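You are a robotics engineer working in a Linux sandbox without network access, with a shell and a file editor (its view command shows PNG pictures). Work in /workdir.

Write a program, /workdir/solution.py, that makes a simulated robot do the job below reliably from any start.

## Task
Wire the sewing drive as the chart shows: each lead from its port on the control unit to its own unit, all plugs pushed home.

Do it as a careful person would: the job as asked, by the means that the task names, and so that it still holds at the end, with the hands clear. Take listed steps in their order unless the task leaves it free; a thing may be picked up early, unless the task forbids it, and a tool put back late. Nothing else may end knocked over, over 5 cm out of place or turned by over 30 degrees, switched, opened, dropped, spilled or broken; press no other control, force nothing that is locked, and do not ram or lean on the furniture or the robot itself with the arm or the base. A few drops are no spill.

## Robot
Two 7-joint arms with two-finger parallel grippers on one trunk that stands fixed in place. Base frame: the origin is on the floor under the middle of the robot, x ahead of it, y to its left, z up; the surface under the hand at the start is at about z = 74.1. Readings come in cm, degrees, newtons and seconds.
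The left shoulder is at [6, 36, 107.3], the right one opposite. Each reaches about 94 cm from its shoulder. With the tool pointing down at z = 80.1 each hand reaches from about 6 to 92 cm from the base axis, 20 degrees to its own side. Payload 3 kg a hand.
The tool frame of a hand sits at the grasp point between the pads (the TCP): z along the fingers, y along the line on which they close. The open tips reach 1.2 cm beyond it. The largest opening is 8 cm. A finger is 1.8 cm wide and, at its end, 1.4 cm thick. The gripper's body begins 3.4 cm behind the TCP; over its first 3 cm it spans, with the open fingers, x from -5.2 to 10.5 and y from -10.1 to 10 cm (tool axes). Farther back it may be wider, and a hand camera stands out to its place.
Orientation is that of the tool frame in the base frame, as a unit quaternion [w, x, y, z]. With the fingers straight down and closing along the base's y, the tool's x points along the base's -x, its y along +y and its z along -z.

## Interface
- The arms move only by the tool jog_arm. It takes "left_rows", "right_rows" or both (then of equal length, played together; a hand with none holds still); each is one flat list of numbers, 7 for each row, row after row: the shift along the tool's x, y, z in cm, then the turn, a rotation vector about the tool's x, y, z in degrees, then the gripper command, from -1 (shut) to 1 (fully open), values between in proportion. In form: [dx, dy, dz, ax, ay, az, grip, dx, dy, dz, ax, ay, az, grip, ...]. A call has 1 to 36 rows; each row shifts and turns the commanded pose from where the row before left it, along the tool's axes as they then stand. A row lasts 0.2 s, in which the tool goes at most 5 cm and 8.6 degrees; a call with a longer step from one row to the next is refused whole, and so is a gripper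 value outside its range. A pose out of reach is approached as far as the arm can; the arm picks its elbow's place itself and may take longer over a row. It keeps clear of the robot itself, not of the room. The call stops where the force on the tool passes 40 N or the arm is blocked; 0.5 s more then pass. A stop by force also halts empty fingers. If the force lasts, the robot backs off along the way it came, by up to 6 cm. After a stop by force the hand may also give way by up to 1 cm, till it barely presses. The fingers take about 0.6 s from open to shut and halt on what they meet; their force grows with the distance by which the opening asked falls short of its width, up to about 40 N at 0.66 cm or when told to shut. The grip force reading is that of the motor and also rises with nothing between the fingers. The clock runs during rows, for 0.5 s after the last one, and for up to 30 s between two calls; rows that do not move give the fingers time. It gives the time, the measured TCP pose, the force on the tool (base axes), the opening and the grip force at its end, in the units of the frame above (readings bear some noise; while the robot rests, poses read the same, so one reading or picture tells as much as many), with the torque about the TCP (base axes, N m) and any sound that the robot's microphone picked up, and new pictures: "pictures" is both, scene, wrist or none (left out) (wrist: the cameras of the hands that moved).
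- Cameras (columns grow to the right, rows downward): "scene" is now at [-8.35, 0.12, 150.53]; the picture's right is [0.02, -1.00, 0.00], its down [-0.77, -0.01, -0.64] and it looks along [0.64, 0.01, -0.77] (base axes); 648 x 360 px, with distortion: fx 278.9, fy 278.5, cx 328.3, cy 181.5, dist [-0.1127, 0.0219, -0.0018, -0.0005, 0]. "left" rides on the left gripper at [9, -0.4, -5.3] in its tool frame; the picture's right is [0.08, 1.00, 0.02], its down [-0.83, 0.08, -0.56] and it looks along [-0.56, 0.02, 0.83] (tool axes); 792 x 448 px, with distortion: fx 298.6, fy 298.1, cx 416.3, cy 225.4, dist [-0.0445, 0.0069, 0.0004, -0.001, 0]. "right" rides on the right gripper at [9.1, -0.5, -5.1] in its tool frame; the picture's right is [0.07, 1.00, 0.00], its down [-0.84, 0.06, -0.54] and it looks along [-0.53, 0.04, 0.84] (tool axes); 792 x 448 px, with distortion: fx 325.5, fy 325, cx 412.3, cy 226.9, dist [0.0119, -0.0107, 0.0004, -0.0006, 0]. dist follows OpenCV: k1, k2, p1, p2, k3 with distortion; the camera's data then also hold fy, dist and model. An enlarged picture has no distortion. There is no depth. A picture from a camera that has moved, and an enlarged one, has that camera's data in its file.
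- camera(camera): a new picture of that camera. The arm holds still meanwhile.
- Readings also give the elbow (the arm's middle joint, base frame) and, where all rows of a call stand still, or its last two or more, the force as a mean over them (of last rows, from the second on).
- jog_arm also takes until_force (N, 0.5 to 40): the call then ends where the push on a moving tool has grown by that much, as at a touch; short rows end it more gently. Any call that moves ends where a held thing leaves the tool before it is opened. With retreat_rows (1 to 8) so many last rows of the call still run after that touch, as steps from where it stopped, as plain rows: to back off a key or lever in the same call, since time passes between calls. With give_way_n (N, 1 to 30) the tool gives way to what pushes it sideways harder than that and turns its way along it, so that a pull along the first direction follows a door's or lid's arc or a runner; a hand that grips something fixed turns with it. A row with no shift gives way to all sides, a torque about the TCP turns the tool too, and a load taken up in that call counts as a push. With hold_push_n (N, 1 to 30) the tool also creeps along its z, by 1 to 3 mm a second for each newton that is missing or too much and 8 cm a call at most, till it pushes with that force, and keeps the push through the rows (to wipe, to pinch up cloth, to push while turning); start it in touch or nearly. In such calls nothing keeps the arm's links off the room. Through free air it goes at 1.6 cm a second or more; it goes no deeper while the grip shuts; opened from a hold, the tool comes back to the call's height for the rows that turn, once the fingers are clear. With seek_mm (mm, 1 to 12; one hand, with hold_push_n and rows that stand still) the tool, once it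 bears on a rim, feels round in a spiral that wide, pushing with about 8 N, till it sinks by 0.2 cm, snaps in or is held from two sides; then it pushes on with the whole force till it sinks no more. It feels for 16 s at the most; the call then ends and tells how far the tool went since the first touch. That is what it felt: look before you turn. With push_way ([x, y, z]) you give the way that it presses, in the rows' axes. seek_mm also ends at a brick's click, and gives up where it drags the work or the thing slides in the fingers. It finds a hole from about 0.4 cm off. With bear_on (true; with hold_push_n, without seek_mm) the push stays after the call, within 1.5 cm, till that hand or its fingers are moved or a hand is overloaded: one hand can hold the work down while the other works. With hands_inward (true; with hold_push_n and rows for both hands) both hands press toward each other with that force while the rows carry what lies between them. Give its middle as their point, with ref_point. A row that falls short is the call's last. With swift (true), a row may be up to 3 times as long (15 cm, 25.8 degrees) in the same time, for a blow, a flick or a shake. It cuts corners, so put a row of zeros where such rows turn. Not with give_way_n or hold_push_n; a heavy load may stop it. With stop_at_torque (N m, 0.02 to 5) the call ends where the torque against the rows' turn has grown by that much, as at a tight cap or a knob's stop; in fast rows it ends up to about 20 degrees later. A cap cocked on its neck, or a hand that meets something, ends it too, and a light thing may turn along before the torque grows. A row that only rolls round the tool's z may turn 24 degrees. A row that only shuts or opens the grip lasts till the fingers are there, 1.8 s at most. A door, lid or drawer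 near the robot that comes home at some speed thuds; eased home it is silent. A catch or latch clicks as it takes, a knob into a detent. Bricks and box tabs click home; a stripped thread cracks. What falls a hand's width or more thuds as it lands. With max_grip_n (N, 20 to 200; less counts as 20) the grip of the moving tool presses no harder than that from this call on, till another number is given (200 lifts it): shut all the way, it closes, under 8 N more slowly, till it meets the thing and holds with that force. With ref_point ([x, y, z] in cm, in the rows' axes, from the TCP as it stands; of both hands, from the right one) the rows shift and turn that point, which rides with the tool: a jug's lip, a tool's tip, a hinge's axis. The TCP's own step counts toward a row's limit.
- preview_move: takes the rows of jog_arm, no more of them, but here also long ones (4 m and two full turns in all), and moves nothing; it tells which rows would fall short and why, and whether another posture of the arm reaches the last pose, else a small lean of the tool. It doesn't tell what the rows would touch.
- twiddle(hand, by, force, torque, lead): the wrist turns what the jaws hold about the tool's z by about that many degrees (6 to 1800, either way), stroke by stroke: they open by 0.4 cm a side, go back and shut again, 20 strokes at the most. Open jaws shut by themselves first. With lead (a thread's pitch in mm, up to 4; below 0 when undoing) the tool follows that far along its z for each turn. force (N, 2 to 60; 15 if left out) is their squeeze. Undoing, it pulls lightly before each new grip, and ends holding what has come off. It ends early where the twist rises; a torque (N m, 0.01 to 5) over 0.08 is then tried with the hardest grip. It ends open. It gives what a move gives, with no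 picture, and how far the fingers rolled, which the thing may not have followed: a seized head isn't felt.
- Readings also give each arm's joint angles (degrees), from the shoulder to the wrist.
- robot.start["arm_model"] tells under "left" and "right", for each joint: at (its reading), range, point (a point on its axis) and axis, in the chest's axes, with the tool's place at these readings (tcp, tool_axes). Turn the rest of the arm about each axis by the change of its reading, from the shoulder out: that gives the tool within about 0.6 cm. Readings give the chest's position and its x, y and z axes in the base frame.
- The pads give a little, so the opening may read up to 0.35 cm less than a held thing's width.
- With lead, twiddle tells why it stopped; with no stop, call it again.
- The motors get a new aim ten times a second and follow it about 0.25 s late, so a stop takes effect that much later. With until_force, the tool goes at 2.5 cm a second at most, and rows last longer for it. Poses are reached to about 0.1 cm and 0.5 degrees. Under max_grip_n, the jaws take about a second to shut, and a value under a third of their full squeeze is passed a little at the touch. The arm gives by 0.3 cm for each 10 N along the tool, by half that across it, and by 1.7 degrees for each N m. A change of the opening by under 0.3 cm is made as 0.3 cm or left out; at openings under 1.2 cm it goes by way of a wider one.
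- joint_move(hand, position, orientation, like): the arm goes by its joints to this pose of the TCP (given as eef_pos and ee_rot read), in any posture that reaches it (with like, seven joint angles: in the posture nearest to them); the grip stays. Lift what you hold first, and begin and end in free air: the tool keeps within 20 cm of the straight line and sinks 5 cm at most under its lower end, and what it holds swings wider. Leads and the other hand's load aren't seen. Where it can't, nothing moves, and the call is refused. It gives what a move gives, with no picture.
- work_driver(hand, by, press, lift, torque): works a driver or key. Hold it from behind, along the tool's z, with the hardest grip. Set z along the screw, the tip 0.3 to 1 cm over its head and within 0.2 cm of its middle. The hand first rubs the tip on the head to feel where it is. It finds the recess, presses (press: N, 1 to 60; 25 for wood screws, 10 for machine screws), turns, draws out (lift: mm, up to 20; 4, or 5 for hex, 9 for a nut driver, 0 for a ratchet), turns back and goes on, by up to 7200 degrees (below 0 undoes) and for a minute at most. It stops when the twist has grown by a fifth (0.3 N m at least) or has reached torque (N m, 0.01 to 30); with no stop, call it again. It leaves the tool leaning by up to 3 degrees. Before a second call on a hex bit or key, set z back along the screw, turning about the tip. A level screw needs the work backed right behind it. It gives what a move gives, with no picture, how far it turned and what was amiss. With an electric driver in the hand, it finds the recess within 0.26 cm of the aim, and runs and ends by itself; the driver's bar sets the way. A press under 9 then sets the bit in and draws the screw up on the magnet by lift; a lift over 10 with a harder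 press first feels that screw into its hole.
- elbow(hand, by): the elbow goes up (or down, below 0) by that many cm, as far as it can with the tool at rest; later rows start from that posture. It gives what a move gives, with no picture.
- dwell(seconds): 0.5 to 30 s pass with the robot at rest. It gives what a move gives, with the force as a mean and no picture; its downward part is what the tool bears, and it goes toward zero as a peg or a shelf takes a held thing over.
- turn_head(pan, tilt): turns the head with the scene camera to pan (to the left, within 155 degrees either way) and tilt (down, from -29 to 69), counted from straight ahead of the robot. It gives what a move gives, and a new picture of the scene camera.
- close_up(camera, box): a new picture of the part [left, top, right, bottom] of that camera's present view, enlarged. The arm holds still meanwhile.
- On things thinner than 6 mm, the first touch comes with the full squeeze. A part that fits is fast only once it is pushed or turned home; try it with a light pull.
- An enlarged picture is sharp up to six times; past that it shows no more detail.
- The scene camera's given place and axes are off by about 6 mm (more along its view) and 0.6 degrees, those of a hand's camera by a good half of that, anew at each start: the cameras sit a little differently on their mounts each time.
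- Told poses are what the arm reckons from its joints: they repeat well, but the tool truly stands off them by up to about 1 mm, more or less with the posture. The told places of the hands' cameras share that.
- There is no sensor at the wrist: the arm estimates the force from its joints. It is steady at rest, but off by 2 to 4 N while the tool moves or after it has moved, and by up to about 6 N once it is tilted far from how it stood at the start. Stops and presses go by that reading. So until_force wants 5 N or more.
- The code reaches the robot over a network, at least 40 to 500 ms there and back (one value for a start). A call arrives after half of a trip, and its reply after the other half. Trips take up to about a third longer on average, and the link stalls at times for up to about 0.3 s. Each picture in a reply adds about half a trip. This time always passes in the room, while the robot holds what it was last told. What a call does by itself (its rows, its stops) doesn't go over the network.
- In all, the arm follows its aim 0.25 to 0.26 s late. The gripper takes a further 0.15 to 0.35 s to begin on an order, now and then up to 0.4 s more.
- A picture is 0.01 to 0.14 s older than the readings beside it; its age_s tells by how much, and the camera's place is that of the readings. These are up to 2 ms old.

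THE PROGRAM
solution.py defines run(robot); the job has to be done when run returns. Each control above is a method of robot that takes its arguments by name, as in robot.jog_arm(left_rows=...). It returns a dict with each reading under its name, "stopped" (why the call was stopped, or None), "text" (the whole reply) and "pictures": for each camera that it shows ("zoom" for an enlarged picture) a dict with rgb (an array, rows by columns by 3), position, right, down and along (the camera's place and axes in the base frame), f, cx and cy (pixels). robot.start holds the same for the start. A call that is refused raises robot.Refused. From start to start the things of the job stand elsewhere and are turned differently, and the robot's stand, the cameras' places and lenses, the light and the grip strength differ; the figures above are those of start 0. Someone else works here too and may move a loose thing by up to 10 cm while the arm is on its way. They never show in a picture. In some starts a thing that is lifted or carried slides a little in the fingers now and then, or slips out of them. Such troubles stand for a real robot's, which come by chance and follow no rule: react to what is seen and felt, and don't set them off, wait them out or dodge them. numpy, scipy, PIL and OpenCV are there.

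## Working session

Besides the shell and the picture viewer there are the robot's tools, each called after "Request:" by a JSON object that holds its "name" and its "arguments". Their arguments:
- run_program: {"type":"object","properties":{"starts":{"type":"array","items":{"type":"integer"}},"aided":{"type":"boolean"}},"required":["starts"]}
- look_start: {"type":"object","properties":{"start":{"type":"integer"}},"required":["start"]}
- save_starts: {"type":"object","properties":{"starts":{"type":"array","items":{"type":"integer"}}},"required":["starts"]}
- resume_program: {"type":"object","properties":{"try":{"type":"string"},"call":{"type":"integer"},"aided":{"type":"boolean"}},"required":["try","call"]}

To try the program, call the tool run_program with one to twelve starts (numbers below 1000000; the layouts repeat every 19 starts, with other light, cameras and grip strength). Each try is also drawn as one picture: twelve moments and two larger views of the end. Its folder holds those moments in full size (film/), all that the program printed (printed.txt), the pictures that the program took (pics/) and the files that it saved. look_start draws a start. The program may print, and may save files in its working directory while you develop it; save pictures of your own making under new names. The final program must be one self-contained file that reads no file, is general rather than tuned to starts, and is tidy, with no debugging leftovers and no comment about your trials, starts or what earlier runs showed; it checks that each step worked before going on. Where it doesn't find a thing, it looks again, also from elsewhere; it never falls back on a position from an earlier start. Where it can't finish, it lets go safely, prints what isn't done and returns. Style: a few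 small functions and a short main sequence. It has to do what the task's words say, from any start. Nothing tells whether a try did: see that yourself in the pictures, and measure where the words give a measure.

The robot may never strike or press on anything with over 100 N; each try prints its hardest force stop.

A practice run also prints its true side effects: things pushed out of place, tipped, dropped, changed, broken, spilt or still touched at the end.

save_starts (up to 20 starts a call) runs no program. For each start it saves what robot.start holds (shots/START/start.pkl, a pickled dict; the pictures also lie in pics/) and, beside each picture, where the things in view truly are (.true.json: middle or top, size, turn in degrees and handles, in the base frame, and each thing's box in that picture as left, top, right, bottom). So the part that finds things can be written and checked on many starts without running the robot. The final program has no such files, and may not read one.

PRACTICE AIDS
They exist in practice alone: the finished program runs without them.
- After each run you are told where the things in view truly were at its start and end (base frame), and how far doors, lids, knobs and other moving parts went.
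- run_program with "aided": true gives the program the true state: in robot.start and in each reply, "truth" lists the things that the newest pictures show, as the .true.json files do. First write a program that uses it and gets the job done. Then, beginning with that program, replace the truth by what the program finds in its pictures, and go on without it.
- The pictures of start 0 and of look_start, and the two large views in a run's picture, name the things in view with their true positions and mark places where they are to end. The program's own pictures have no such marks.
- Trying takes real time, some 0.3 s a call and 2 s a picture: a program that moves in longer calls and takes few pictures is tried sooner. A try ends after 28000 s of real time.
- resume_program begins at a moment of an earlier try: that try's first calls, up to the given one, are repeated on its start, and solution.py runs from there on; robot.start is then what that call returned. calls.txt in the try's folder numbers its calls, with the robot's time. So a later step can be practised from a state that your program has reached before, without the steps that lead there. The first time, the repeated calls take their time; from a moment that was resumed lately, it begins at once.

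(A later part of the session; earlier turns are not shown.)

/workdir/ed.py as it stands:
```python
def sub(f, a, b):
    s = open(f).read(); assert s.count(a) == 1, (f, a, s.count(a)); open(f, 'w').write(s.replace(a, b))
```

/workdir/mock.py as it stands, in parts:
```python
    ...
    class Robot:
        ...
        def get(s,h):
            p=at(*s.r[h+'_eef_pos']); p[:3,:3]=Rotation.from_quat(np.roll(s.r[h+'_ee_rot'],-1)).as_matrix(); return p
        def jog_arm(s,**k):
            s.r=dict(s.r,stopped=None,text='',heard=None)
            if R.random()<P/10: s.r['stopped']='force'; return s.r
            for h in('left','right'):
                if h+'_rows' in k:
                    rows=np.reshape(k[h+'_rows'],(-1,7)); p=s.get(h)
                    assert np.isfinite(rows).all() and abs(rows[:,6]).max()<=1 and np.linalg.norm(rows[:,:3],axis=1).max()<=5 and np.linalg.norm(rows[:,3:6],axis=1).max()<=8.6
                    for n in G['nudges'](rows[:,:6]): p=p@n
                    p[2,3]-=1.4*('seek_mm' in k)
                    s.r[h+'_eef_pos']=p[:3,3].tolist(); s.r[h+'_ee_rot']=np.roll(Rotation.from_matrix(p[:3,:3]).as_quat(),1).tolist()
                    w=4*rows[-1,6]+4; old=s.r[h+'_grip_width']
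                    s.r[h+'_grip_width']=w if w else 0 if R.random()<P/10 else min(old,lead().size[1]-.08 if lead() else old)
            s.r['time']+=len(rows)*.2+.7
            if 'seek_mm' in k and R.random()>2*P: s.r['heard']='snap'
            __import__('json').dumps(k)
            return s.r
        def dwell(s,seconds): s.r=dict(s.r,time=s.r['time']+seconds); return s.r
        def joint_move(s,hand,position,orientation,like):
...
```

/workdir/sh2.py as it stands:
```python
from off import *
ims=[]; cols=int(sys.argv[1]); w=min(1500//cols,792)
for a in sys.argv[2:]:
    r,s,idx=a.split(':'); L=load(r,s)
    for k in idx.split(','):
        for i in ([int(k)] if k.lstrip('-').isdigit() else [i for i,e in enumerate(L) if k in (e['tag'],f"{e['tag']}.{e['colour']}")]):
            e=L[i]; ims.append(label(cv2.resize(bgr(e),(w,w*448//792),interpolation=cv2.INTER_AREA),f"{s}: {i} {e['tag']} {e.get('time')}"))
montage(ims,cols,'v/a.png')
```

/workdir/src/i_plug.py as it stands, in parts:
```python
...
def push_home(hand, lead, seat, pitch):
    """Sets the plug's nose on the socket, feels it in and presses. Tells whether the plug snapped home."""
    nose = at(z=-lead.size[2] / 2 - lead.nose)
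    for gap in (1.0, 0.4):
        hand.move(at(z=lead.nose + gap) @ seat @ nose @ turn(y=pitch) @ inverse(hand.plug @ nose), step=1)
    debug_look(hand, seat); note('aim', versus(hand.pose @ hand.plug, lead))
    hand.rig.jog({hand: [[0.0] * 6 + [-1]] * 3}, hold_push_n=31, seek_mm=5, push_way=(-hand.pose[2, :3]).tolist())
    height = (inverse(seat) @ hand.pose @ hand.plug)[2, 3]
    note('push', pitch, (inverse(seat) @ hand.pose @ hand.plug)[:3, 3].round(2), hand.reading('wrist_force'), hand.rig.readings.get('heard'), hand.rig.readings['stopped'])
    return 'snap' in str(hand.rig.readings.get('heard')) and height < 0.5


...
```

Request:
{"name": "run_program", "arguments": {"starts": [0,3,4,9,11,13,14,17], "aided": true}}

```text
start 0: the program ran to its end; ended at 1320 s after 724 calls; force stops 0; side effects: drive yellow lead a on the floor; drive yellow lead b on the floor; drive blue lead a on the floor; drive blue lead b on the floor; picture: runs/025_start0/film.png
truly, at the start (base frame, cm): red lead middle [61.5, -37.4, 74.4]; red plug middle [59.1, -26.1, 74.8], turned 21.0 degrees; red plug middle [67.7, -26.3, 74.8], turned -31.0 degrees; green lead middle [52.0, 8.7, 74.4]; green plug middle [52.1, -1.3, 74.8], turned 2.0 degrees; green plug middle [55.4, -2.3, 74.8], turned 7.0 degrees; yellow lead middle [51.7, 30.4, 74.5]; yellow plug middle [48.1, 19.1, 74.8], turned 2.0 degrees; yellow plug middle [52.3, 18.1, 74.8], turned -8.0 degrees; blue lead middle [58.7, 27.2, 74.6]; blue plug middle [59.5, 17.5, 74.8], turned -14.0 degrees; blue plug middle [60.2, 14.5, 74.8], turned -14.0 degrees; white lead middle [45.7, -33.0, 74.4]; white plug middle [45.7, -22.3, 74.8], turned -24.0 degrees; white plug middle [48.8, -20.7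, 74.8], turned -6.0 degrees; wiring chart middle [92.4, 19.0, 87.2], turned -78.0 degrees
truly, at the end (base frame, cm): red lead middle [61.6, -37.2, 74.4]; red plug middle [59.3, -25.8, 74.8], turned 22.0 degrees; red plug middle [67.7, -26.3, 74.8], turned -31.0 degrees; green lead middle [53.0, 0.1, 77.5]; green plug middle [49.8, 12.8, 75.9], turned -143.0 degrees; green plug middle [47.8, -12.6, 75.0], turned -154.0 degrees; yellow lead middle [46.0, 0.8, 1.1]; yellow plug middle [37.4, 8.2, 1.1], turned 165.0 degrees; yellow plug middle [46.6, -13.9, 1.1], turned -16.0 degrees; blue lead middle [38.4, 1.2, 1.4]; blue plug middle [31.0, -8.6, 0.9], turned 129.0 degrees; blue plug middle [27.3, 13.5, 1.0], turned 35.0 degrees; white lead middle [45.7, -33.2, 74.4]; white plug middle [45.7, -22.3, 74.8], turned -24.0 degrees; white plug middle [49.2, -21.2, 74.8], turned -9.0 degrees
Setback: 31 is not a number from 1 to 30.
Setback: 31 is not a number from 1 to 30.
Setback: the grip on the yellow plug failed.
Setback: 31 is not a number from 1 to 30.
Setback: 31 is not a number from 1 to 30.
Setback: the hanging green plug is not to be seen.
Setback: 31 is not a number from 1 to 30.
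Setback: 31 is not a number from 1 to 30.
Setback: 31 is not a number from 1 to 30.
Setback: 31 is not a number from 1 to 30.
Setback: the hanging blue plug is not to be seen.
Setback: the hanging blue plug is not to be seen.
Setback: 31 is not a number from 1 to 30.
Setback: 31 is not a number from 1 to 30.
Setback: no blue plug is seen within reach of the fingers.
Setback: no blue plug is seen within reach of the fingers.
Not done: the yellow lead is not plugged in at both ends.
Not done: the green lead is not plugged in at both ends.
Not done: the blue lead is not plugged in at both ends.
Not done: the red lead is not plugged in at both ends.
Not done: the white lead is not plugged in at both ends.

start 3: the program ran to its end; ended at 1482 s after 630 calls; force stops 0; side effects: drive green lead a is still touched; drive green lead b is still touched; picture: runs/025_start3/film.png
truly, at the start (base frame, cm): red lead middle [50.6, -38.4, 74.1]; red plug middle [54.3, -26.9, 74.5], turned -30.0 degrees; red plug middle [58.5, -29.3, 74.5], turned -29.0 degrees; green lead middle [49.0, 1.3, 74.1]; green plug middle [47.6, -8.8, 74.5], turned 22.0 degrees; green plug middle [54.5, -11.7, 74.5], turned 19.0 degrees; yellow lead middle [50.7, 18.0, 74.1]; yellow plug middle [47.4, 6.1, 74.5], turned 1.0 degrees; yellow plug middle [52.4, 6.2, 74.5], turned -4.0 degrees; blue lead middle [59.2, 17.7, 74.1]; blue plug middle [57.1, 3.8, 74.5], turned -1.0 degrees; blue plug middle [67.3, 9.4, 74.5], turned 3.0 degrees; white lead middle [41.3, -45.0, 74.1]; white plug middle [43.0, -33.0, 74.5], turned -46.0 degrees; white plug middle [50.8, -36.7, 74.5], turned -27.0 degrees; wiring chart middle [97.5, 14.9, 87.0], turned -98.0 degrees
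truly, at the end (base frame, cm): red lead middle [50.7, -38.4, 74.1]; red plug middle [54.3, -26.9, 74.5], turned -28.0 degrees; red plug middle [58.5, -29.3, 74.5], turned -29.0 degrees; green lead middle [61.6, -6.9, 87.4]; green plug middle [54.2, -19.5, 90.2], turned -25.0 degrees; green plug middle [69.3, 4.4, 80.8], turned -95.0 degrees; yellow lead middle [41.6, 3.6, 67.6]; yellow plug middle [44.6, -6.2, 74.9], turned 51.0 degrees; yellow plug middle [47.4, 12.3, 74.5], turned 106.0 degrees; blue lead middle [59.0, 17.7, 74.1]; blue plug middle [57.1, 3.8, 74.5], turned 0.0 degrees; blue plug middle [67.3, 9.4, 74.5], turned 3.0 degrees; white lead middle [41.3, -45.0, 74.1]; white plug middle [43.0, -33.0, 74.5], turned -46.0 degrees; white plug middle [50.8, -36.7, 74.5], turned -27.0 degrees; wiring chart middle [97.5, 14.9, 87.0], turned -98.0 degrees
Setback: 31 is not a number from 1 to 30.
Setback: 31 is not a number from 1 to 30.
Setback: the right hand did not get there.
Setback: the right hand did not get there.
Setback: the right hand did not get there.
Setback: the left hand did not get there.
Setback: 31 is not a number from 1 to 30.
Setback: 31 is not a number from 1 to 30.
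Setback: 31 is not a number from 1 to 30.
Setback: 31 is not a number from 1 to 30.
Setback: 31 is not a number from 1 to 30.
Setback: 31 is not a number from 1 to 30.
Setback: 31 is not a number from 1 to 30.
time up

start 4: the program ran to its end; ended at 879 s after 517 calls; force stops 0; side effects: none; picture: runs/025_start4/film.png
truly, at the start (base frame, cm): red lead middle [51.7, -33.3, 73.4]; red plug middle [53.2, -21.3, 73.8], turned -19.0 degrees; red plug middle [57.8, -22.9, 73.8], turned -19.0 degrees; green lead middle [49.2, -0.1, 73.4]; green plug middle [40.2, -7.1, 73.8], turned -42.0 degrees; green plug middle [41.9, -10.8, 73.8], turned -41.0 degrees; yellow lead middle [47.9, 28.5, 73.5]; yellow plug middle [52.5, 17.8, 73.8], turned 37.0 degrees; yellow plug middle [46.2, 16.8, 73.8], turned -10.0 degrees; blue lead middle [59.3, 26.7, 73.4]; blue plug middle [56.2, 13.3, 73.8], turned -13.0 degrees; blue plug middle [63.2, 16.5, 73.8], turned -3.0 degrees; white lead middle [50.0, -40.7, 73.5]; white plug middle [41.8, -32.6, 73.8], turned 40.0 degrees; white plug middle [46.1, -28.8, 73.8], turned 43.0 degrees
truly, at the end (base frame, cm): red lead middle [51.7, -33.3, 73.4]; red plug middle [53.2, -21.3, 73.8], turned -19.0 degrees; red plug middle [57.8, -22.9, 73.8], turned -19.0 degrees; green lead middle [48.4, -1.4, 73.9]; green plug middle [41.4, -10.0, 75.7], turned -23.0 degrees; green plug middle [46.1, -14.6, 73.8], turned -13.0 degrees; yellow lead middle [50.3, 0.8, 75.2]; yellow plug middle [44.8, 15.2, 73.8], turned -164.0 degrees; yellow plug middle [42.1, -10.9, 74.0], turned 176.0 degrees; blue lead middle [52.5, -0.8, 77.4]; blue plug middle [47.0, 12.2, 74.6], turned -135.0 degrees; blue plug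 middle [44.2, -10.4, 74.2], turned -177.0 degrees; white lead middle [49.9, -40.9, 73.5]; white plug middle [41.8, -32.6, 73.8], turned 40.0 degrees; white plug middle [45.9, -29.0, 73.8], turned 38.0 degrees
Setback: 31 is not a number from 1 to 30.
Setback: 31 is not a number from 1 to 30.
Setback: the grip on the yellow plug failed.
Setback: the grip on the yellow plug failed.
Setback: no green plug is seen within reach of the fingers.
Setback: no green plug is seen within reach of the fingers.
Setback: the hanging plug faces the wrong way.
Setback: the hanging plug faces the wrong way.
Setback: 31 is not a number from 1 to 30.
Setback: 31 is not a number from 1 to 30.
Setback: no blue plug is seen within reach of the fingers.
Setback: 31 is not a number from 1 to 30.
Setback: 31 is not a number from 1 to 30.
Not done: the yellow lead is not plugged in at both ends.
Not done: the green lead is not plugged in at both ends.
Not done: the blue lead is not plugged in at both ends.
Not done: the red lead is not plugged in at both ends.
Not done: the white lead is not plugged in at both ends.

start 9: the program ran to its end; ended at 1371 s after 748 calls; force stops 0; side effects: drive yellow lead a on the floor; drive yellow lead b on the floor; drive blue lead a is still touched; drive blue lead b is still touched; drive blue lead is still touched; picture: runs/025_start9/film.png
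truly, at the start (base frame, cm): red lead middle [57.9, -44.2, 74.4]; red plug middle [64.6, -32.4, 74.7], turned -46.0 degrees; red plug middle [68.2, -40.3, 74.7], turned -59.0 degrees; green lead middle [58.1, -9.9, 74.4]; green plug middle [53.2, -20.5, 74.7], turned -21.0 degrees; green plug middle [57.7, -22.2, 74.7], turned -21.0 degrees; yellow lead middle [60.6, 17.0, 74.5]; yellow plug middle [54.8, 4.9, 74.7], turned -18.0 degrees; yellow plug middle [59.2, 7.3, 74.8], turned -39.0 degrees; blue lead middle [65.3, 10.5, 74.4]; blue plug middle [62.0, -1.1, 74.7], turned -5.0 degrees; blue plug middle [66.8, -1.5, 74.7], turned -5.0 degrees; white lead middle [47.9, -49.5, 74.5]; white plug middle [53.3, -39.9, 74.7], turned -10.0 degrees; white plug middle [50.8, -38.1, 74.7], turned -20.0 degrees
truly, at the end (base frame, cm): red lead middle [58.0, -44.3, 74.4]; red plug middle [64.5, -32.6, 74.7], turned -44.0 degrees; red plug middle [68.2, -40.3, 74.7], turned -60.0 degrees; green lead middle [54.6, 0.5, 74.6]; green plug middle [56.8, -12.4, 75.1], turned -38.0 degrees; green plug middle [59.2, 12.3, 75.3], turned -150.0 degrees; yellow lead middle [44.0, 3.7, 1.2]; yellow plug middle [28.0, 9.7, 1.0], turned 77.0 degrees; yellow plug middle [59.3, 6.6, 1.2], turned -2.0 degrees; blue lead middle [67.5, -24.6, 86.0]; blue plug middle [73.2, -37.4, 79.6], turned -95.0 degrees; blue plug middle [62.5, -11.4, 90.1], turned -166.0 degrees; white lead middle [47.9, -49.5, 74.5]; white plug middle [53.3, -39.9, 74.7], turned -10.0 degrees; white plug middle [50.8, -38.1, 74.7], turned -20.0 degrees; wiring chart middle [101.4, 4.0, 87.6], turned -103.0 degrees
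Setback: 31 is not a number from 1 to 30.
Setback: 31 is not a number from 1 to 30.
Setback: 31 is not a number from 1 to 30.
Setback: 31 is not a number from 1 to 30.
Setback: 31 is not a number from 1 to 30.
Setback: 31 is not a number from 1 to 30.
Setback: 31 is not a number from 1 to 30.
Setback: 31 is not a number from 1 to 30.
Setback: 31 is not a number from 1 to 30.
Setback: 31 is not a number from 1 to 30.
Setback: 31 is not a number from 1 to 30.
Setback: 31 is not a number from 1 to 30.
Setback: 31 is not a number from 1 to 30.
time up

start 11: the program ran to its end; ended at 1549 s after 809 calls; force stops 0; side effects: drive blue lead a on the floor; drive blue lead b on the floor; drive green lead a is still touched; drive green lead b is still touched; picture: runs/025_start11/film.png
truly, at the start (base frame, cm): red lead middle [66.2, -50.1, 74.1]; red plug middle [61.3, -38.9, 74.5], turned 44.0 degrees; red plug middle [65.6, -38.7, 74.6], turned 22.0 degrees; green lead middle [53.2, -5.9, 74.0]; green plug middle [50.7, -16.1, 74.5], turned 46.0 degrees; green plug middle [58.5, -18.5, 74.5], turned 4.0 degrees; yellow lead middle [62.0, 18.4, 74.7]; yellow plug middle [52.0, 11.3, 74.5], turned -61.0 degrees; yellow plug middle [58.9, 8.3, 74.8], turned -13.0 degrees; blue lead middle [65.9, 18.8, 74.2]; blue plug middle [61.9, 5.6, 74.5], turned -5.0 degrees; blue plug middle [71.1, 7.9, 74.5], turned 3.0 degrees; white lead middle [54.3, -40.9, 74.0]; white plug middle [51.5, -28.7, 74.5], turned -8.0 degrees; white plug middle [60.0, -29.3, 74.5], turned -8.0 degrees; wiring chart middle [102.2, 11.9, 87.4], turned -87.0 degrees
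truly, at the end (base frame, cm): red lead middle [66.2, -50.1, 74.1]; red plug middle [61.3, -38.9, 74.5], turned 44.0 degrees; red plug middle [65.6, -38.7, 74.6], turned 22.0 degrees; green lead middle [71.1, -8.8, 89.2]; green plug middle [74.5, 3.9, 81.0], turned -94.0 degrees; green plug middle [59.5, -19.9, 90.1], turned -24.0 degrees; yellow lead middle [54.2, -4.5, 74.1]; yellow plug middle [55.2, 11.3, 74.6], turned 180.0 degrees; yellow plug middle [46.9, -8.2, 66.8], turned -115.0 degrees; blue lead middle [39.8, 20.9, 0.6]; blue plug middle [46.6, 38.6, 0.9], turned 48.0 degrees; blue plug middle [27.7, 3.9, 0.8], turned 109.0 degrees; white lead middle [54.3, -40.8, 74.0]; white plug middle [51.2, -28.6, 74.5], turned -3.0 degrees; white plug middle [60.1, -29.4, 74.5], turned -10.0 degrees; wiring chart middle [102.2, 11.9, 87.4], turned -87.0 degrees
Setback: 31 is not a number from 1 to 30.
Setback: 31 is not a number from 1 to 30.
Setback: 31 is not a number from 1 to 30.
Setback: 31 is not a number from 1 to 30.
Setback: 31 is not a number from 1 to 30.
Setback: 31 is not a number from 1 to 30.
Setback: 31 is not a number from 1 to 30.
Setback: 31 is not a number from 1 to 30.
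Setback: 31 is not a number from 1 to 30.
Setback: 31 is not a number from 1 to 30.
Setback: the fingers met something on their way down.
Setback: 31 is not a number from 1 to 30.
Setback: 31 is not a number from 1 to 30.
Setback: 31 is not a number from 1 to 30.
time up

start 13: the program ran to its end; ended at 1342 s after 755 calls; force stops 0; side effects: drive green lead a on the floor; drive green lead b on the floor; drive white lead a on the floor; drive white lead b on the floor; picture: runs/025_start13/film.png
truly, at the start (base frame, cm): red lead middle [48.2, -31.2, 74.8]; red plug middle [52.2, -25.0, 75.2], turned -55.0 degrees; red plug middle [52.4, -17.7, 75.2], turned -15.0 degrees; green lead middle [40.9, -2.0, 74.8]; green plug middle [38.8, -13.7, 75.2], turned -1.0 degrees; green plug middle [43.1, -14.2, 75.2], turned 2.0 degrees; yellow lead middle [48.9, 34.8, 74.9]; yellow plug middle [40.6, 24.8, 75.2], turned -10.0 degrees; yellow plug middle [54.6, 22.0, 75.2], turned 4.0 degrees; blue lead middle [48.9, 26.8, 74.8]; blue plug middle [43.8, 15.8, 75.2], turned -14.0 degrees; blue plug middle [48.4, 14.7, 75.2], turned -14.0 degrees; white lead middle [46.4, -32.7, 74.9]; white plug middle [38.1, -25.9, 75.1], turned 19.0 degrees; white plug middle [45.4, -18.7, 75.2], turned 7.0 degrees
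truly, at the end (base frame, cm): red lead middle [48.2, -29.6, 74.8]; red plug middle [53.2, -20.4, 75.2], turned -42.0 degrees; red plug middle [52.3, -17.9, 75.2], turned -14.0 degrees; green lead middle [36.3, 11.6, 0.9]; green plug middle [44.1, 1.5, 1.2], turned -166.0 degrees; green plug middle [30.1, -1.1, 1.6], turned 164.0 degrees; yellow lead middle [43.9, -3.1, 75.2]; yellow plug middle [50.1, -15.3, 75.6], turned -33.0 degrees; yellow plug middle [46.8, 12.9, 75.4], turned 153.0 degrees; blue lead middle [44.5, -4.7, 76.3]; blue plug middle [46.7, -16.2, 75.9], turned -66.0 degrees; blue plug middle [43.3, 12.3, 75.6], turned -129.0 degrees; white lead middle [32.1, -3.1, 1.4]; white plug middle [25.3, -8.2, 1.2], turned 15.0 degrees; wiring chart middle [87.5, 25.9, 87.8], turned -89.0 degrees
Setback: 31 is not a number from 1 to 30.
Setback: 31 is not a number from 1 to 30.
Setback: 31 is not a number from 1 to 30.
Setback: 31 is not a number from 1 to 30.
Setback: the grip on the yellow plug failed.
Setback: the white plug has slid in the fingers.
Setback: the white plug has slid in the fingers.
Setback: 31 is not a number from 1 to 30.
Setback: 31 is not a number from 1 to 30.
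Setback: the left hand did not get there.
Setback: the right hand did not get there.
Setback: the left hand did not get there.
Setback: no green plug is seen within reach of the fingers.
Setback: no green plug is seen within reach of the fingers.
Setback: no green plug is seen within reach of the fingers.
Setback: 31 is not a number from 1 to 30.
Setback: 31 is not a number from 1 to 30.
Setback: 31 is not a number from 1 to 30.
Setback: 31 is not a number from 1 to 30.
Not done: the yellow lead is not plugged in at both ends.
Not done: the green lead is not plugged in at both ends.
Not done: the blue lead is not plugged in at both ends.
Not done: the red lead is not plugged in at both ends.
Not done: the white lead is not plugged in at both ends.

start 14: the program ran to its end; ended at 1380 s after 725 calls; force stops 0; side effects: drive yellow lead b on the floor; drive yellow lead a is still touched; picture: runs/025_start14/film.png
truly, at the start (base frame, cm): red lead middle [37.9, -46.3, 74.7]; red plug middle [47.8, -36.6, 75.1], turned -59.0 degrees; red plug middle [47.3, -43.5, 75.1], turned -65.0 degrees; green lead middle [40.9, -8.8, 74.7]; green plug middle [39.0, -21.6, 75.1], turned -6.0 degrees; green plug middle [43.8, -19.5, 75.1], turned -10.0 degrees; yellow lead middle [39.8, 17.1, 74.7]; yellow plug middle [37.4, 6.6, 75.1], turned 8.0 degrees; yellow plug middle [39.7, 4.1, 75.1], turned -2.0 degrees; blue lead middle [55.0, 19.9, 74.8]; blue plug middle [45.8, 10.5, 75.1], turned -31.0 degrees; blue plug middle [54.7, 7.6, 75.2], turned -22.0 degrees; white lead middle [28.1, -46.5, 74.6]; white plug middle [33.5, -35.1, 75.1], turned -31.0 degrees; white plug middle [35.9, -38.5, 75.1], turned -31.0 degrees; wiring chart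 middle [83.0, 11.5, 87.6], turned -100.0 degrees
truly, at the end (base frame, cm): red lead middle [37.9, -46.3, 74.7]; red plug middle [47.8, -36.6, 75.1], turned -59.0 degrees; red plug middle [47.3, -43.5, 75.1], turned -65.0 degrees; green lead middle [35.6, 1.6, 75.2]; green plug middle [36.2, -14.0, 75.5], turned 5.0 degrees; green plug middle [40.8, 11.3, 75.6], turned -125.0 degrees; blue lead middle [34.2, -1.8, 75.4]; blue plug middle [40.0, -14.2, 75.6], turned -34.0 degrees; blue plug middle [37.7, 13.2, 75.8], turned 148.0 degrees; white lead middle [28.1, -46.5, 74.6]; white plug middle [33.6, -35.1, 75.1], turned -31.0 degrees; white plug middle [35.8, -38.5, 75.1], turned -31.0 degrees
Setback: 31 is not a number from 1 to 30.
Setback: 31 is not a number from 1 to 30.
Setback: the left hand did not get there.
Setback: 31 is not a number from 1 to 30.
Setback: 31 is not a number from 1 to 30.
Setback: 31 is not a number from 1 to 30.
Setback: 31 is not a number from 1 to 30.
Setback: 31 is not a number from 1 to 30.
Setback: 31 is not a number from 1 to 30.
Setback: the grip on the green plug failed.
Setback: 31 is not a number from 1 to 30.
Setback: 31 is not a number from 1 to 30.
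Setback: 31 is not a number from 1 to 30.
Setback: 31 is not a number from 1 to 30.
Setback: the grip on the blue plug failed.
time up

start 17: the program ran to its end; ended at 1149 s after 650 calls; force stops 0; side effects: drive yellow lead a on the floor; drive yellow lead b on the floor; picture: runs/025_start17/film.png
truly, at the start (base frame, cm): red lead middle [49.7, -29.1, 74.8]; red plug middle [43.3, -19.9, 75.3], turned 22.0 degrees; red plug middle [48.5, -16.2, 75.3], turned -4.0 degrees; green lead middle [41.3, -1.0, 74.8]; green plug middle [36.5, -12.6, 75.3], turned -23.0 degrees; green plug middle [40.7, -12.8, 75.3], turned 0.0 degrees; yellow lead middle [35.2, 31.5, 74.8]; yellow plug middle [33.9, 16.7, 75.3], turned 7.0 degrees; yellow plug middle [42.4, 23.7, 75.3], turned 4.0 degrees; blue lead middle [42.1, 33.2, 75.1]; blue plug middle [44.2, 21.1, 75.3], turned -10.0 degrees; blue plug middle [51.8, 25.2, 75.3], turned 41.0 degrees; white lead middle [30.8, -31.5, 74.1]; white plug middle [34.6, -21.8, 75.2], turned -53.0 degrees; white plug middle [38.5, -21.1, 75.2], turned -33.0 degrees; wiring chart middle [82.0, 36.0, 86.8], turned -84.0 degrees
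truly, at the end (base frame, cm): red lead middle [49.7, -29.1, 74.8]; red plug middle [43.3, -19.9, 75.3], turned 22.0 degrees; red plug middle [48.5, -16.2, 75.3], turned -4.0 degrees; green lead middle [36.5, 2.3, 75.5]; green plug middle [37.7, -13.7, 75.7], turned 2.0 degrees; green plug middle [39.9, 12.5, 75.7], turned -110.0 degrees; yellow lead middle [37.5, 13.4, 1.4]; yellow plug middle [48.0, 27.5, 1.5], turned 172.0 degrees; blue lead middle [44.2, -3.4, 78.6]; blue plug middle [33.2, 6.3, 75.3], turned -144.0 degrees; blue plug middle [39.1, -17.0, 75.6], turned -96.0 degrees; white lead middle [30.7, -31.6, 74.1]; white plug middle [34.6, -21.7, 75.3], turned -53.0 degrees; white plug middle [38.4, -21.4, 75.2], turned -32.0 degrees; wiring chart middle [82.0, 36.0, 86.8], turned -84.0 degrees
Setback: the fingers missed the hanging blue plug.
Setback: the fingers missed the hanging blue plug.
Setback: 31 is not a number from 1 to 30.
Setback: 31 is not a number from 1 to 30.
Setback: 31 is not a number from 1 to 30.
Setback: 31 is not a number from 1 to 30.
Setback: 31 is not a number from 1 to 30.
Setback: 31 is not a number from 1 to 30.
Setback: no yellow plug is seen within reach of the fingers.
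Setback: the grip on the blue plug failed.
Setback: no green plug is seen within reach of the fingers.
Setback: stopped in row 7 (right hand): the held thing left the tool; the commanded pose is now the measured one.
Setback: 31 is not a number from 1 to 30.
Setback: 31 is not a number from 1 to 30.
Setback: no green plug is seen within reach of the fingers.
Not done: the yellow lead is not plugged in at both ends.
Not done: the green lead is not plugged in at both ends.
Not done: the blue lead is not plugged in at both ends.
Not done: the red lead is not plugged in at both ends.
Not done: the white lead is not plugged in at both ends.
```

```bash
cd /workdir && sed -i 's/hold_push_n=31/hold_push_n=30/' src/i_plug.py && python3 - <<'E'
from ed import sub
sub('mock.py', "            __import__('json').dumps(k)\n", "            __import__('json').dumps(k)\n            assert k.get('hold_push_n',1)<=30 and 5<=k.get('until_force',5)<=40 and 1<=k.get('seek_mm',1)<=12\n")
E
tail -qn1 runs/025_start*/notes.txt; for s in 0 3 4 9 11 13 14 17; do echo "== $s"; grep -A1 "SETBACK" runs/025_start$s/notes.txt | grep -v "^--" | paste - - | grep -v "31 is\|is seen within" | sed 's/SETBACK//; s/  */ /g' | awk '{ if ($0 ~ /get there/) print substr($0,1,420); else {sub(/\t.*/,""); print} }'; done
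```

```text
1319.4 real 2285 cpu 165
1548.3 real 2396 cpu 176
1341.6 real 2122 cpu 173
1379.7 real 2873 cpu 165
1148.5 real 1726 cpu 146
1480.1 real 2104 cpu 129
 878.5 real 1318 cpu 115
1370.1 real 2204 cpu 156
== 0
 264.0 the grip on the yellow plug failed [] 
 559.3 the hanging green plug is not to be seen ['take_hanging_plug:735'] 
1011.1 the hanging blue plug is not to be seen ['take_hanging_plug:735'] 
1040.6 the hanging blue plug is not to be seen ['take_hanging_plug:735'] 
== 3
 404.8 the right hand did not get there ['take_hanging_plug:734', 'hang:678', 'move:256'] ['right hand out of reach, approached as far as the arm can: row 2 (row 2: joint 5, 6, 7 at its end (1 is at the shoulder); short by 1.4 cm and 2.0 degrees)', "right joints allow a turn about the tool's z of: [0.0, -320.0]"]	 404.8 joints [-26, -7, 26, 137, 4, 48, -8] [9, 22, 12, 114, -164, -33, 117]
 415.0 the right hand did not get there ['take_hanging_plug:734', 'hang:678', 'move:256'] ['right hand out of reach, approached as far as the arm can: row 1 (row 1: joint 5, 6, 7 at its end (1 is at the shoulder); short by 2.6 cm and 4.0 degrees)', "right joints allow a turn about the tool's z of: [0.0, -320.0]"]	 415.0 joints [-21, -6, 21, 137, 3, 49, -7] [8, 21, 13, 114, -163, -33, 116]
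 423.8 the right hand did not get there ['move:256'] ['right hand out of reach, approached as far as the arm can: row 1 (row 1: joint 5, 6, 7 at its end (1 is at the shoulder); short by 0.5 cm and 6.0 degrees)', "right joints allow a turn about the tool's z of: [0.0, -320.0]"]	 423.8 joints [-19, -7, 24, 138, 4, 49, -2] [10, 21, 12, 115, -164, -33, 117]
 446.9 the left hand did not get there [] ['right hand out of reach, approached as far as the arm can: row 1 (row 1: joint 5, 6, 7 at its end (1 is at the shoulder); short by 1.1 cm and 4.0 degrees)', "left joints allow a turn about the tool's z of: [210.0, -120.0]", "right joints allow a turn about the tool's z of: [0.0, -320.0]"]	 446.9 joints [-18, -10, 22, 135, 5, 54, -4] [7, 18, 12, 118, -162, -33, 117]
== 4
 224.1 the grip on the yellow plug failed [] 
 263.4 the grip on the yellow plug failed [] 
 415.9 the hanging plug faces the wrong way [] 
 481.6 the hanging plug faces the wrong way [] 
== 9
== 11
1164.3 the fingers met something on their way down [] 
== 13
 465.9 the grip on the yellow plug failed [] 
 613.5 the white plug has slid in the fingers [] 
 679.5 the white plug has slid in the fingers [] 
 761.5 the left hand did not get there [] ['right hand out of reach, approached as far as the arm can: row 3 (row 3: joint 1, 3 at its end (1 is at the shoulder); short by 1.8 cm and 6.0 degrees)', "left joints allow a turn about the tool's z of: [220.0, -150.0]", "right joints allow a turn about the tool's z of: [80.0, -30.0]"]	 761.5 joints [-33, 32, 70, 132, -43, 33, -6] [-163, -9, 164, 147, -46, -11, 34]
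 779.5 the right hand did not get there ['move:256'] ['right hand out of reach, approached as far as the arm can: row 1 (row 1: joint 1, 3 at its end (1 is at the shoulder); short by 1.7 cm and 8.0 degrees)', "right joints allow a turn about the tool's z of: [90.0, -250.0]"]	 779.5 joints [-96, 28, 120, 143, -29, 55, 43] [-164, -8, 165, 148, -48, -10, 35]
 799.0 the left hand did not get there [] ['right hand out of reach, approached as far as the arm can: row 2 (row 2: joint 6, 7 at its end (1 is at the shoulder); short by 1.9 cm and 5.0 degrees)', "left joints allow a turn about the tool's z of: [270.0, -90.0]", "right joints allow a turn about the tool's z of: [0.0, -360.0]"]	 799.0 joints [-104, 37, 122, 144, -35, 63, 40] [-107, -24, 99, 132, -120, -33, 118]
== 14
 183.4 the left hand did not get there [] ['right hand out of reach, approached as far as the arm can: row 6 (row 6: joint 3 at its end (1 is at the shoulder); short by 2.5 cm and 8.0 degrees)', "left joints allow a turn about the tool's z of: [210.0, -160.0]", "right joints allow a turn about the tool's z of: [110.0, -260.0]"]	 183.4 joints [-70, 26, 98, 152, -40, 34, -15] [-142, -3, 158, 156, -51, -8, 34]
 874.8 the grip on the green plug failed [] 
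1379.7 the grip on the blue plug failed [] 
== 17
 83.5 the fingers missed the hanging blue plug [] 
 124.2 the fingers missed the hanging blue plug [] 
 813.0 the grip on the blue plug failed [] 
 994.5 stopped in row 7 (right hand): the held thing left the tool; the commanded pose is now the measured one ['take_hanging_plug:755'] 
```

```bash
cd /workdir && awk '$1<190' runs/025_start14/notes.txt | grep -v "survey\|socket\|far\|choice" | cut -c1-150; echo; awk '$1>300 && $1<405' runs/025_start3/notes.txt | grep "joints\|near\|down\|picked\|held" | cut -c1-130; echo; awk '$1>520 && $1<762' runs/025_start13/notes.txt | grep "joints\|near\|down\|picked\|held\|SETB" | cut -c1-150
```

```text
  12.7 ['red', 'green', 'yellow', 'blue', 'white'] 1.0124658212420918 [ 50.03790607 -17.00689218  74.54470059]
  18.8 LEAD yellow
  46.3 down 0.11 2.971815187173661 [ 0. -0. -1.]
  47.9 picked 1.69
  86.4 near [0.71 0.71 0.59 0.68] [174.  -0.   2.] #14 true [ 0.13 -0.13 -0.14] tilt 3/1 yaw -0
  86.4    joints [8, -23, 6, 119, 2, 85, 77] [10, 28, 42, 122, -105, 21, 70]
  91.6 before #15 true [ 0.13 -0.13 -0.14] tilt 3/1 yaw -0
  91.6    joints [17, 42, 40, 111, -113, 30, 78]
  97.3    joints [20, -12, 12, 152, 19, 41, 72] [-70, 24, 90, 161, -57, 15, 8]
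  97.3 held 0.6 1.79 [-0.04  0.1  -0.09] [ 0.  0. -0.] #17 true [ 0.08  0.08 -0.1 ] tilt 20/22 yaw -0
 104.7    joints [23, 19, 8, 154, -17, 8, 102] [-74, 22, 90, 163, -61, 8, 9]
 140.3 near [0.63 0.63 0.51 0.61] [171.  -1.  14.] #21 true [-0.03  0.04 -0.21] tilt 14/13 yaw -1
 140.3    joints [42, 34, 20, 106, -85, 16, 56] [-98, 76, 136, 132, -46, 111, -59]
 146.6 before #22 true [-0.03  0.04 -0.21] tilt 14/13 yaw -1
 146.6    joints [33, 56, 33, 87, -138, 10, 85]
 152.8    joints [-66, 24, 84, 158, -45, 15, -16] [-82, 44, 108, 158, -56, 45, 9]
 152.8 held 0.67 1.78 [-0.05  0.03 -0.19] [ 0.  1. -1.] #24 true [ 0.03 -0.03 -0.13] tilt 19/22 yaw -0
 156.2 held 0.59 1.78 [-0.08  0.03 -0.07] [ 0.  0. -0.] #25 true [ 0.01  0.07 -0.2 ] tilt 25/27 yaw 0
 161.1    joints [-109, -30, 123, 139, -42, -12, 75] [-58, 29, 83, 148, -41, 20, -17]
 161.1 held 0.5 1.78 [-0.07  0.01 -0.08] [ 0.  0. -0.] #29 true [ 0.03  0.08 -0.14] tilt 0/2 yaw 0
 165.3 aim #30 true [-0.08  0.07 -0.17] tilt 0/2 yaw 0
 165.3 SETBACK 31 is not a number from 1 to 30 ['plug_in:823', 'push_home:807', 'jog:191'] 
 165.3    joints [-58, 29, 83, 148, -41, 20, -17] [-111, -38, 126, 137, -40, -16, 76]
 170.4 held 0.64 1.78 [-0.06 -0.01 -0.06] [ 0.  0. -0.] #32 true [ 0.04  0.05 -0.19] tilt 25/27 yaw 0
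 174.5    joints [-110, -32, 121, 132, -74, -12, 106] [-59, 30, 83, 148, -41, 20, -18]
 174.5 held 0.52 1.78 [-0.07  0.03 -0.07] [ 0.  0. -0.] #36 true [-0.08  0.07 -0.24] tilt 0/3 yaw -0
 178.0 aim #37 true [-0.05  0.08 -0.21] tilt 0/3 yaw 0
 178.0 SETBACK 31 is not a number from 1 to 30 ['plug_in:823', 'push_home:807', 'jog:191'] 
 178.0    joints [-59, 30, 83, 148, -41, 20, -18] [-109, -42, 120, 133, -59, -19, 96]
 183.4    joints [-70, 26, 98, 152, -40, 34, -15] [-142, -3, 158, 156, -51, -8, 34]

 325.5 down 0.03 2.9594336448096437 [-0. -0. -1.]
 327.9 picked 1.75
 370.0 near [0.66 0.66 0.56 0.67] [-156.  -16.   35.] #54 true [ 0.05  0.03 -0.16] tilt 38/36 yaw -1
 370.0    joints [-21, -6, 29, 105, 3, 80, -115] [18, 36, 30, 106, -89, 20, 55]
 378.0    joints [-2, 77, 57, 82, -149, 2, 73]
 385.8    joints [-14, 3, 40, 140, 11, 32, -59] [34, 27, -17, 115, -145, -33, 106]
 385.8 held 0.54 1.78 [ 0.11  0.02 -0.22] [  0.   1. -10.] #57 true [-0.12 -0.05 -0.22] tilt 10/10 yaw -1
 394.4    joints [0, 31, 23, 134, -34, 21, -23] [27, 24, -12, 119, -138, -30, 96]
 404.8 SETBACK the right hand did not get there ['take_hanging_plug:734', 'hang:678', 'move:256'] ['right hand out of reach, appro
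 404.8    joints [-26, -7, 26, 137, 4, 48, -8] [9, 22, 12, 114, -164, -33, 117]

 546.8 near [0.53 0.54 0.53 0.53] [-31.   1.  -1.] #103 true [-0.   -0.12  0.05] tilt 2/2 yaw 8
 546.8    joints [39, 31, 14, 109, -84, 12, 56] [-11, -23, 13, 118, 5, 85, 65]
 552.0    joints [42, 45, 12, 94, -89, 13, 60]
 558.4    joints [-54, 24, 73, 151, -41, 16, -18] [2, -6, 28, 145, 19, 43, 70]
 558.4 held 0.51 1.27 [ 0.06 -0.05 -0.12] [ 0.  2. -0.] #106 true [-0.04  0.02  0.09] tilt 19/18 yaw -11
 564.7    joints [-60, 26, 78, 152, -41, 14, -20] [12, 22, 15, 146, -25, 14, 106]
 596.6 near [0.53 0.53 0.52 0.53] [148.  12.  13.] #110 true [ 0.09 -0.23 -0.01] tilt 17/17 yaw -16
 596.6    joints [-89, 53, 122, 117, -43, 96, -75] [36, 33, 18, 106, -81, 15, 54]
 601.9    joints [45, 46, 12, 92, -104, 21, 70]
 607.2    joints [-76, 31, 100, 148, -40, 37, -16] [-56, 21, 76, 153, -38, 14, -14]
 607.2 held 0.31 1.27 [ 0.27  0.02 -0.07] [ 0. -3.  0.] #113 true [-0.16  0.03  0.02] tilt 20/27 yaw -44
 610.1 held 0.28 1.27 [ 0.33  0.03 -0.09] [ 0. -5.  0.] #114 true [-0.21  0.03 -0.03] tilt 25/32 yaw -43
 613.5    joints [-151, -27, 154, 141, -15, -22, 27] [-18, 36, 59, 124, -42, 26, -4]
 613.5 held 0.27 1.27 [ 0.69 -0.02 -1.05] [ 0. -5.  0.] #118 true [-0.6   0.01  1.01] tilt 5/7 yaw -45
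 613.5 SETBACK the white plug has slid in the fingers [] 
 613.5    joints [-18, 36, 59, 124, -42, 26, -4] [-151, -27, 154, 141, -15, -22, 27]
 623.9    joints [-61, 27, 77, 152, -43, 14, -18] [-107, -24, 147, 145, 43, 20, -67]
 659.8 near [0.44 0.43 0.43 0.43] [ 51.  -4. -21.] #123 true [ 0.08  0.07 -0.1 ] tilt 22/21 yaw 75
 659.8    joints [-88, 53, 122, 117, -43, 96, -74] [37, 33, 18, 105, -79, 16, 51]
 666.2    joints [23, 55, 35, 88, -136, 13, 95]
 672.1    joints [-75, 33, 99, 148, -42, 39, -15] [-58, 24, 77, 152, -44, 17, -10]
 672.1 held 0.4 1.27 [ 0.1  -0.06 -0.22] [ 0.  0. -1.] #126 true [0.04 0.15 0.12] tilt 19/19 yaw -71
 675.9 held 0.37 1.27 [ 0.08 -0.09 -0.18] [ 0.  0. -1.] #127 true [0.04 0.1  0.04] tilt 24/23 yaw -70
 679.5    joints [-153, -27, 156, 141, -13, -21, 24] [-20, 36, 60, 124, -44, 26, -2]
 679.5 held 0.31 1.27 [ 0.84 -0.14 -1.78] [-0. -1. -1.] #131 true [-0.6   0.1   1.72] tilt 1/1 yaw -72
 679.5 SETBACK the white plug has slid in the fingers [] 
 679.5    joints [-20, 36, 60, 124, -44, 26, -2] [-153, -27, 156, 141, -13, -21, 24]
 689.3    joints [-61, 29, 77, 152, -48, 15, -15] [-107, -24, 147, 145, 41, 19, -66]
 725.6 near [0.45 0.46 0.46 0.46] [ 71.  -9. -23.] #136 true [0.13 0.24 0.01] tilt 25/25 yaw 50
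 725.6    joints [-88, 54, 122, 117, -44, 97, -73] [37, 33, 17, 106, -80, 16, 52]
 730.7    joints [23, 56, 35, 86, -131, 10, 92]
 735.9    joints [-74, 35, 99, 147, -44, 40, -13] [-58, 24, 76, 152, -46, 17, -9]
 735.9 held 0.38 1.27 [-0.02 -0.06 -0.33] [-0. -1. -1.] #139 true [0.25 0.14 0.03] tilt 19/19 yaw -86
 739.1 held 0.37 1.27 [-0.08  0.01 -0.39] [-0. -3. -1.] #140 true [0.15 0.06 0.01] tilt 24/26 yaw -84
 742.6    joints [-154, -26, 158, 141, -10, -21, 21] [-20, 38, 62, 124, -47, 27, -1]
 742.6 held 0.33 1.27 [ 0.03 -0.02 -0.43] [-0. -0. -1.] #144 true [0.03 0.11 0.1 ] tilt 1/2 yaw -84
 745.9 SETBACK 31 is not a number from 1 to 30 ['plug_in:823', 'push_home:807', 'jog:191'] 
 745.9    joints [-20, 38, 62, 124, -47, 27, -1] [-152, -34, 154, 139, -18, -24, 31]
 750.7 held 0.34 1.27 [ 0.16 -0.   -0.45] [-0. -2. -1.] #147 true [-0.06  0.07  0.13] tilt 24/26 yaw -84
 754.0    joints [-144, -30, 143, 140, -30, -22, 43] [-21, 38, 62, 124, -48, 27, 0]
 754.0 held 0.32 1.27 [ 0.07 -0.07 -0.44] [ 0.  0. -1.] #151 true [-0.    0.12  0.01] tilt 1/1 yaw -84
 756.8 SETBACK 31 is not a number from 1 to 30 ['plug_in:823', 'push_home:807', 'jog:191'] 
 756.8    joints [-21, 38, 62, 124, -48, 27, 0] [-144, -35, 144, 138, -29, -26, 44]
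 761.5 SETBACK the left hand did not get there [] ['right hand out of reach, approached as far as the arm can: row 3 (row 3: joint 1, 3 at its end (1 
 761.5    joints [-33, 32, 70, 132, -43, 33, -6] [-163, -9, 164, 147, -46, -11, 34]
```

```bash
cd /workdir && g(){ awk -v a=$2 -v b=$3 '$1>=a && $1<=b' runs/025_start$1/notes.txt | grep "far\|near\|picked\|before\|held" | cut -c1-130; echo; }; g 0 480 600; g 0 960 1041; g 4 330 482; g 17 30 170; g 17 940 995
```

```text
 522.5 picked 0.38
 557.2 far 0.23 [ 3.2  1.3 -1.5] [ 92. -52.  -8.] #102 true [ 0.3  -0.48  0.97] tilt 53/18 yaw 51
 559.3 near [0.16 0.2  0.19 0.2 ] [171. -33.  62.] #103 true [-0.46 -0.67  0.61] tilt 67/18 yaw -28
 589.6 far 0.57 [0.3 1.  0.4] [-10.  11.  -2.] #106 true [-0.04 -0.06 -0.17] tilt 11/11 yaw 5
 592.2 near [0.58 0.58 0.55 0.55] [-5. 11. -3.] #107 true [-0.15  0.   -0.17] tilt 11/11 yaw 0
 597.0 before #108 true [-0.06 -0.04 -0.17] tilt 11/11 yaw 0

 977.3 picked 1.7
1011.1 far 0.02 [-5. -5. -5.] [0. 0. 0.] #186 true [ 9.19  7.65 42.53] tilt 0/50 yaw 41
1040.6 far 0.02 [-5. -5. -5.] [0. 0. 0.] #189 true [ 9.19  7.65 42.63] tilt 0/50 yaw 40

 339.6 picked 0.4
 375.3 far 0.61 [-0.7  0.2  0.9] [93. -4.  2.] #80 true [ 0.45 -0.49 -0.61] tilt 5/2 yaw 82
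 377.1 near [0.52 0.53 0.49 0.53] [-90.   3.   0.] #81 true [ 0.1   0.95 -0.73] tilt 3/3 yaw 85
 406.4 far 0.67 [ 0.2 -0.1  0.4] [84. -1.  3.] #83 true [ 0.11 -0.1  -0.18] tilt 3/2 yaw 1
 408.9 near [0.65 0.65 0.45 0.65] [85. -0.  3.] #84 true [ 0.09 -0.1  -0.19] tilt 3/2 yaw -0
 443.6 far 0.57 [-1.1 -0.3  0.9] [89. -4.  1.] #87 true [ 0.82 -1.3  -0.94] tilt 4/3 yaw 85
 445.5 near [0.49 0.44 0.44 0.49] [-101.    4.    1.] #88 true [-0.15  0.46 -0.75] tilt 4/1 yaw -85
 473.4 far 0.56 [ 0.6 -0.   0.2] [93. -3.  3.] #90 true [-0.1   0.8  -0.07] tilt 4/2 yaw 1
 475.3 near [0.41 0.4  0.42 0.43] [-99.   2.  -0.] #91 true [-0.24  0.13 -0.27] tilt 2/2 yaw 13

  39.4 picked 1.86
  73.8 far 0.61 [ 0.1 -1.9  0.4] [107.  -3. -15.] #13 true [ 0.18  0.22 -0.18] tilt 15/17 yaw 78
  75.6 near [0.63 0.69 0.7  0.53] [-179.  -15.   -1.] #14 true [ 0.34 -0.15 -0.05] tilt 15/17 yaw 5
  80.2 before #15 true [-1.65 -0.23 -0.14] tilt 15/17 yaw 11
 113.3 far 0.6 [ 0.2 -1.8  0.5] [106.  -2. -15.] #18 true [ 0.15  0.16 -0.27] tilt 16/17 yaw 79
 115.2 near [0.63 0.66 0.67 0.66] [-175.  -16.    0.] #19 true [ 0.25 -0.15 -0.14] tilt 16/17 yaw 1
 120.9 before #20 true [-1.67  0.01 -0.11] tilt 16/16 yaw 5

 955.2 far 0.63 [1.3 1.4 0.2] [118.  -1.  13.] #179 true [ 0.08  0.   -0.2 ] tilt 13/12 yaw -1
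 957.0 near [0.64 0.64 0.48 0.66] [-66.   2. -13.] #180 true [-0.12 -0.07 -0.21] tilt 14/12 yaw 3
 984.2 far 0.55 [-0.8  1.5  0.4] [ 93. -14.  -1.] #182 true [ 0.02  0.23 -0.29] tilt 14/11 yaw 89
 986.0 near [0.52 0.63 0.63 0.63] [-176.    1.   13.] #183 true [ 0.21 -0.07 -0.16] tilt 13/11 yaw -3
 990.9 before #184 true [ 0.21 -0.07 -0.16] tilt 13/11 yaw -3
 994.5 SETBACK stopped in row 7 (right hand): the held thing left the tool; the commanded pose is now the measured one ['take_hang
```

```bash
cd /workdir && python3 sh2.py 5 25:0:101,102,103,184,185 25:4:79,80,81,82,84 25:17:11,14,15,184,185 25:13:110,113,114,118,131
```

```text
(no output)
```

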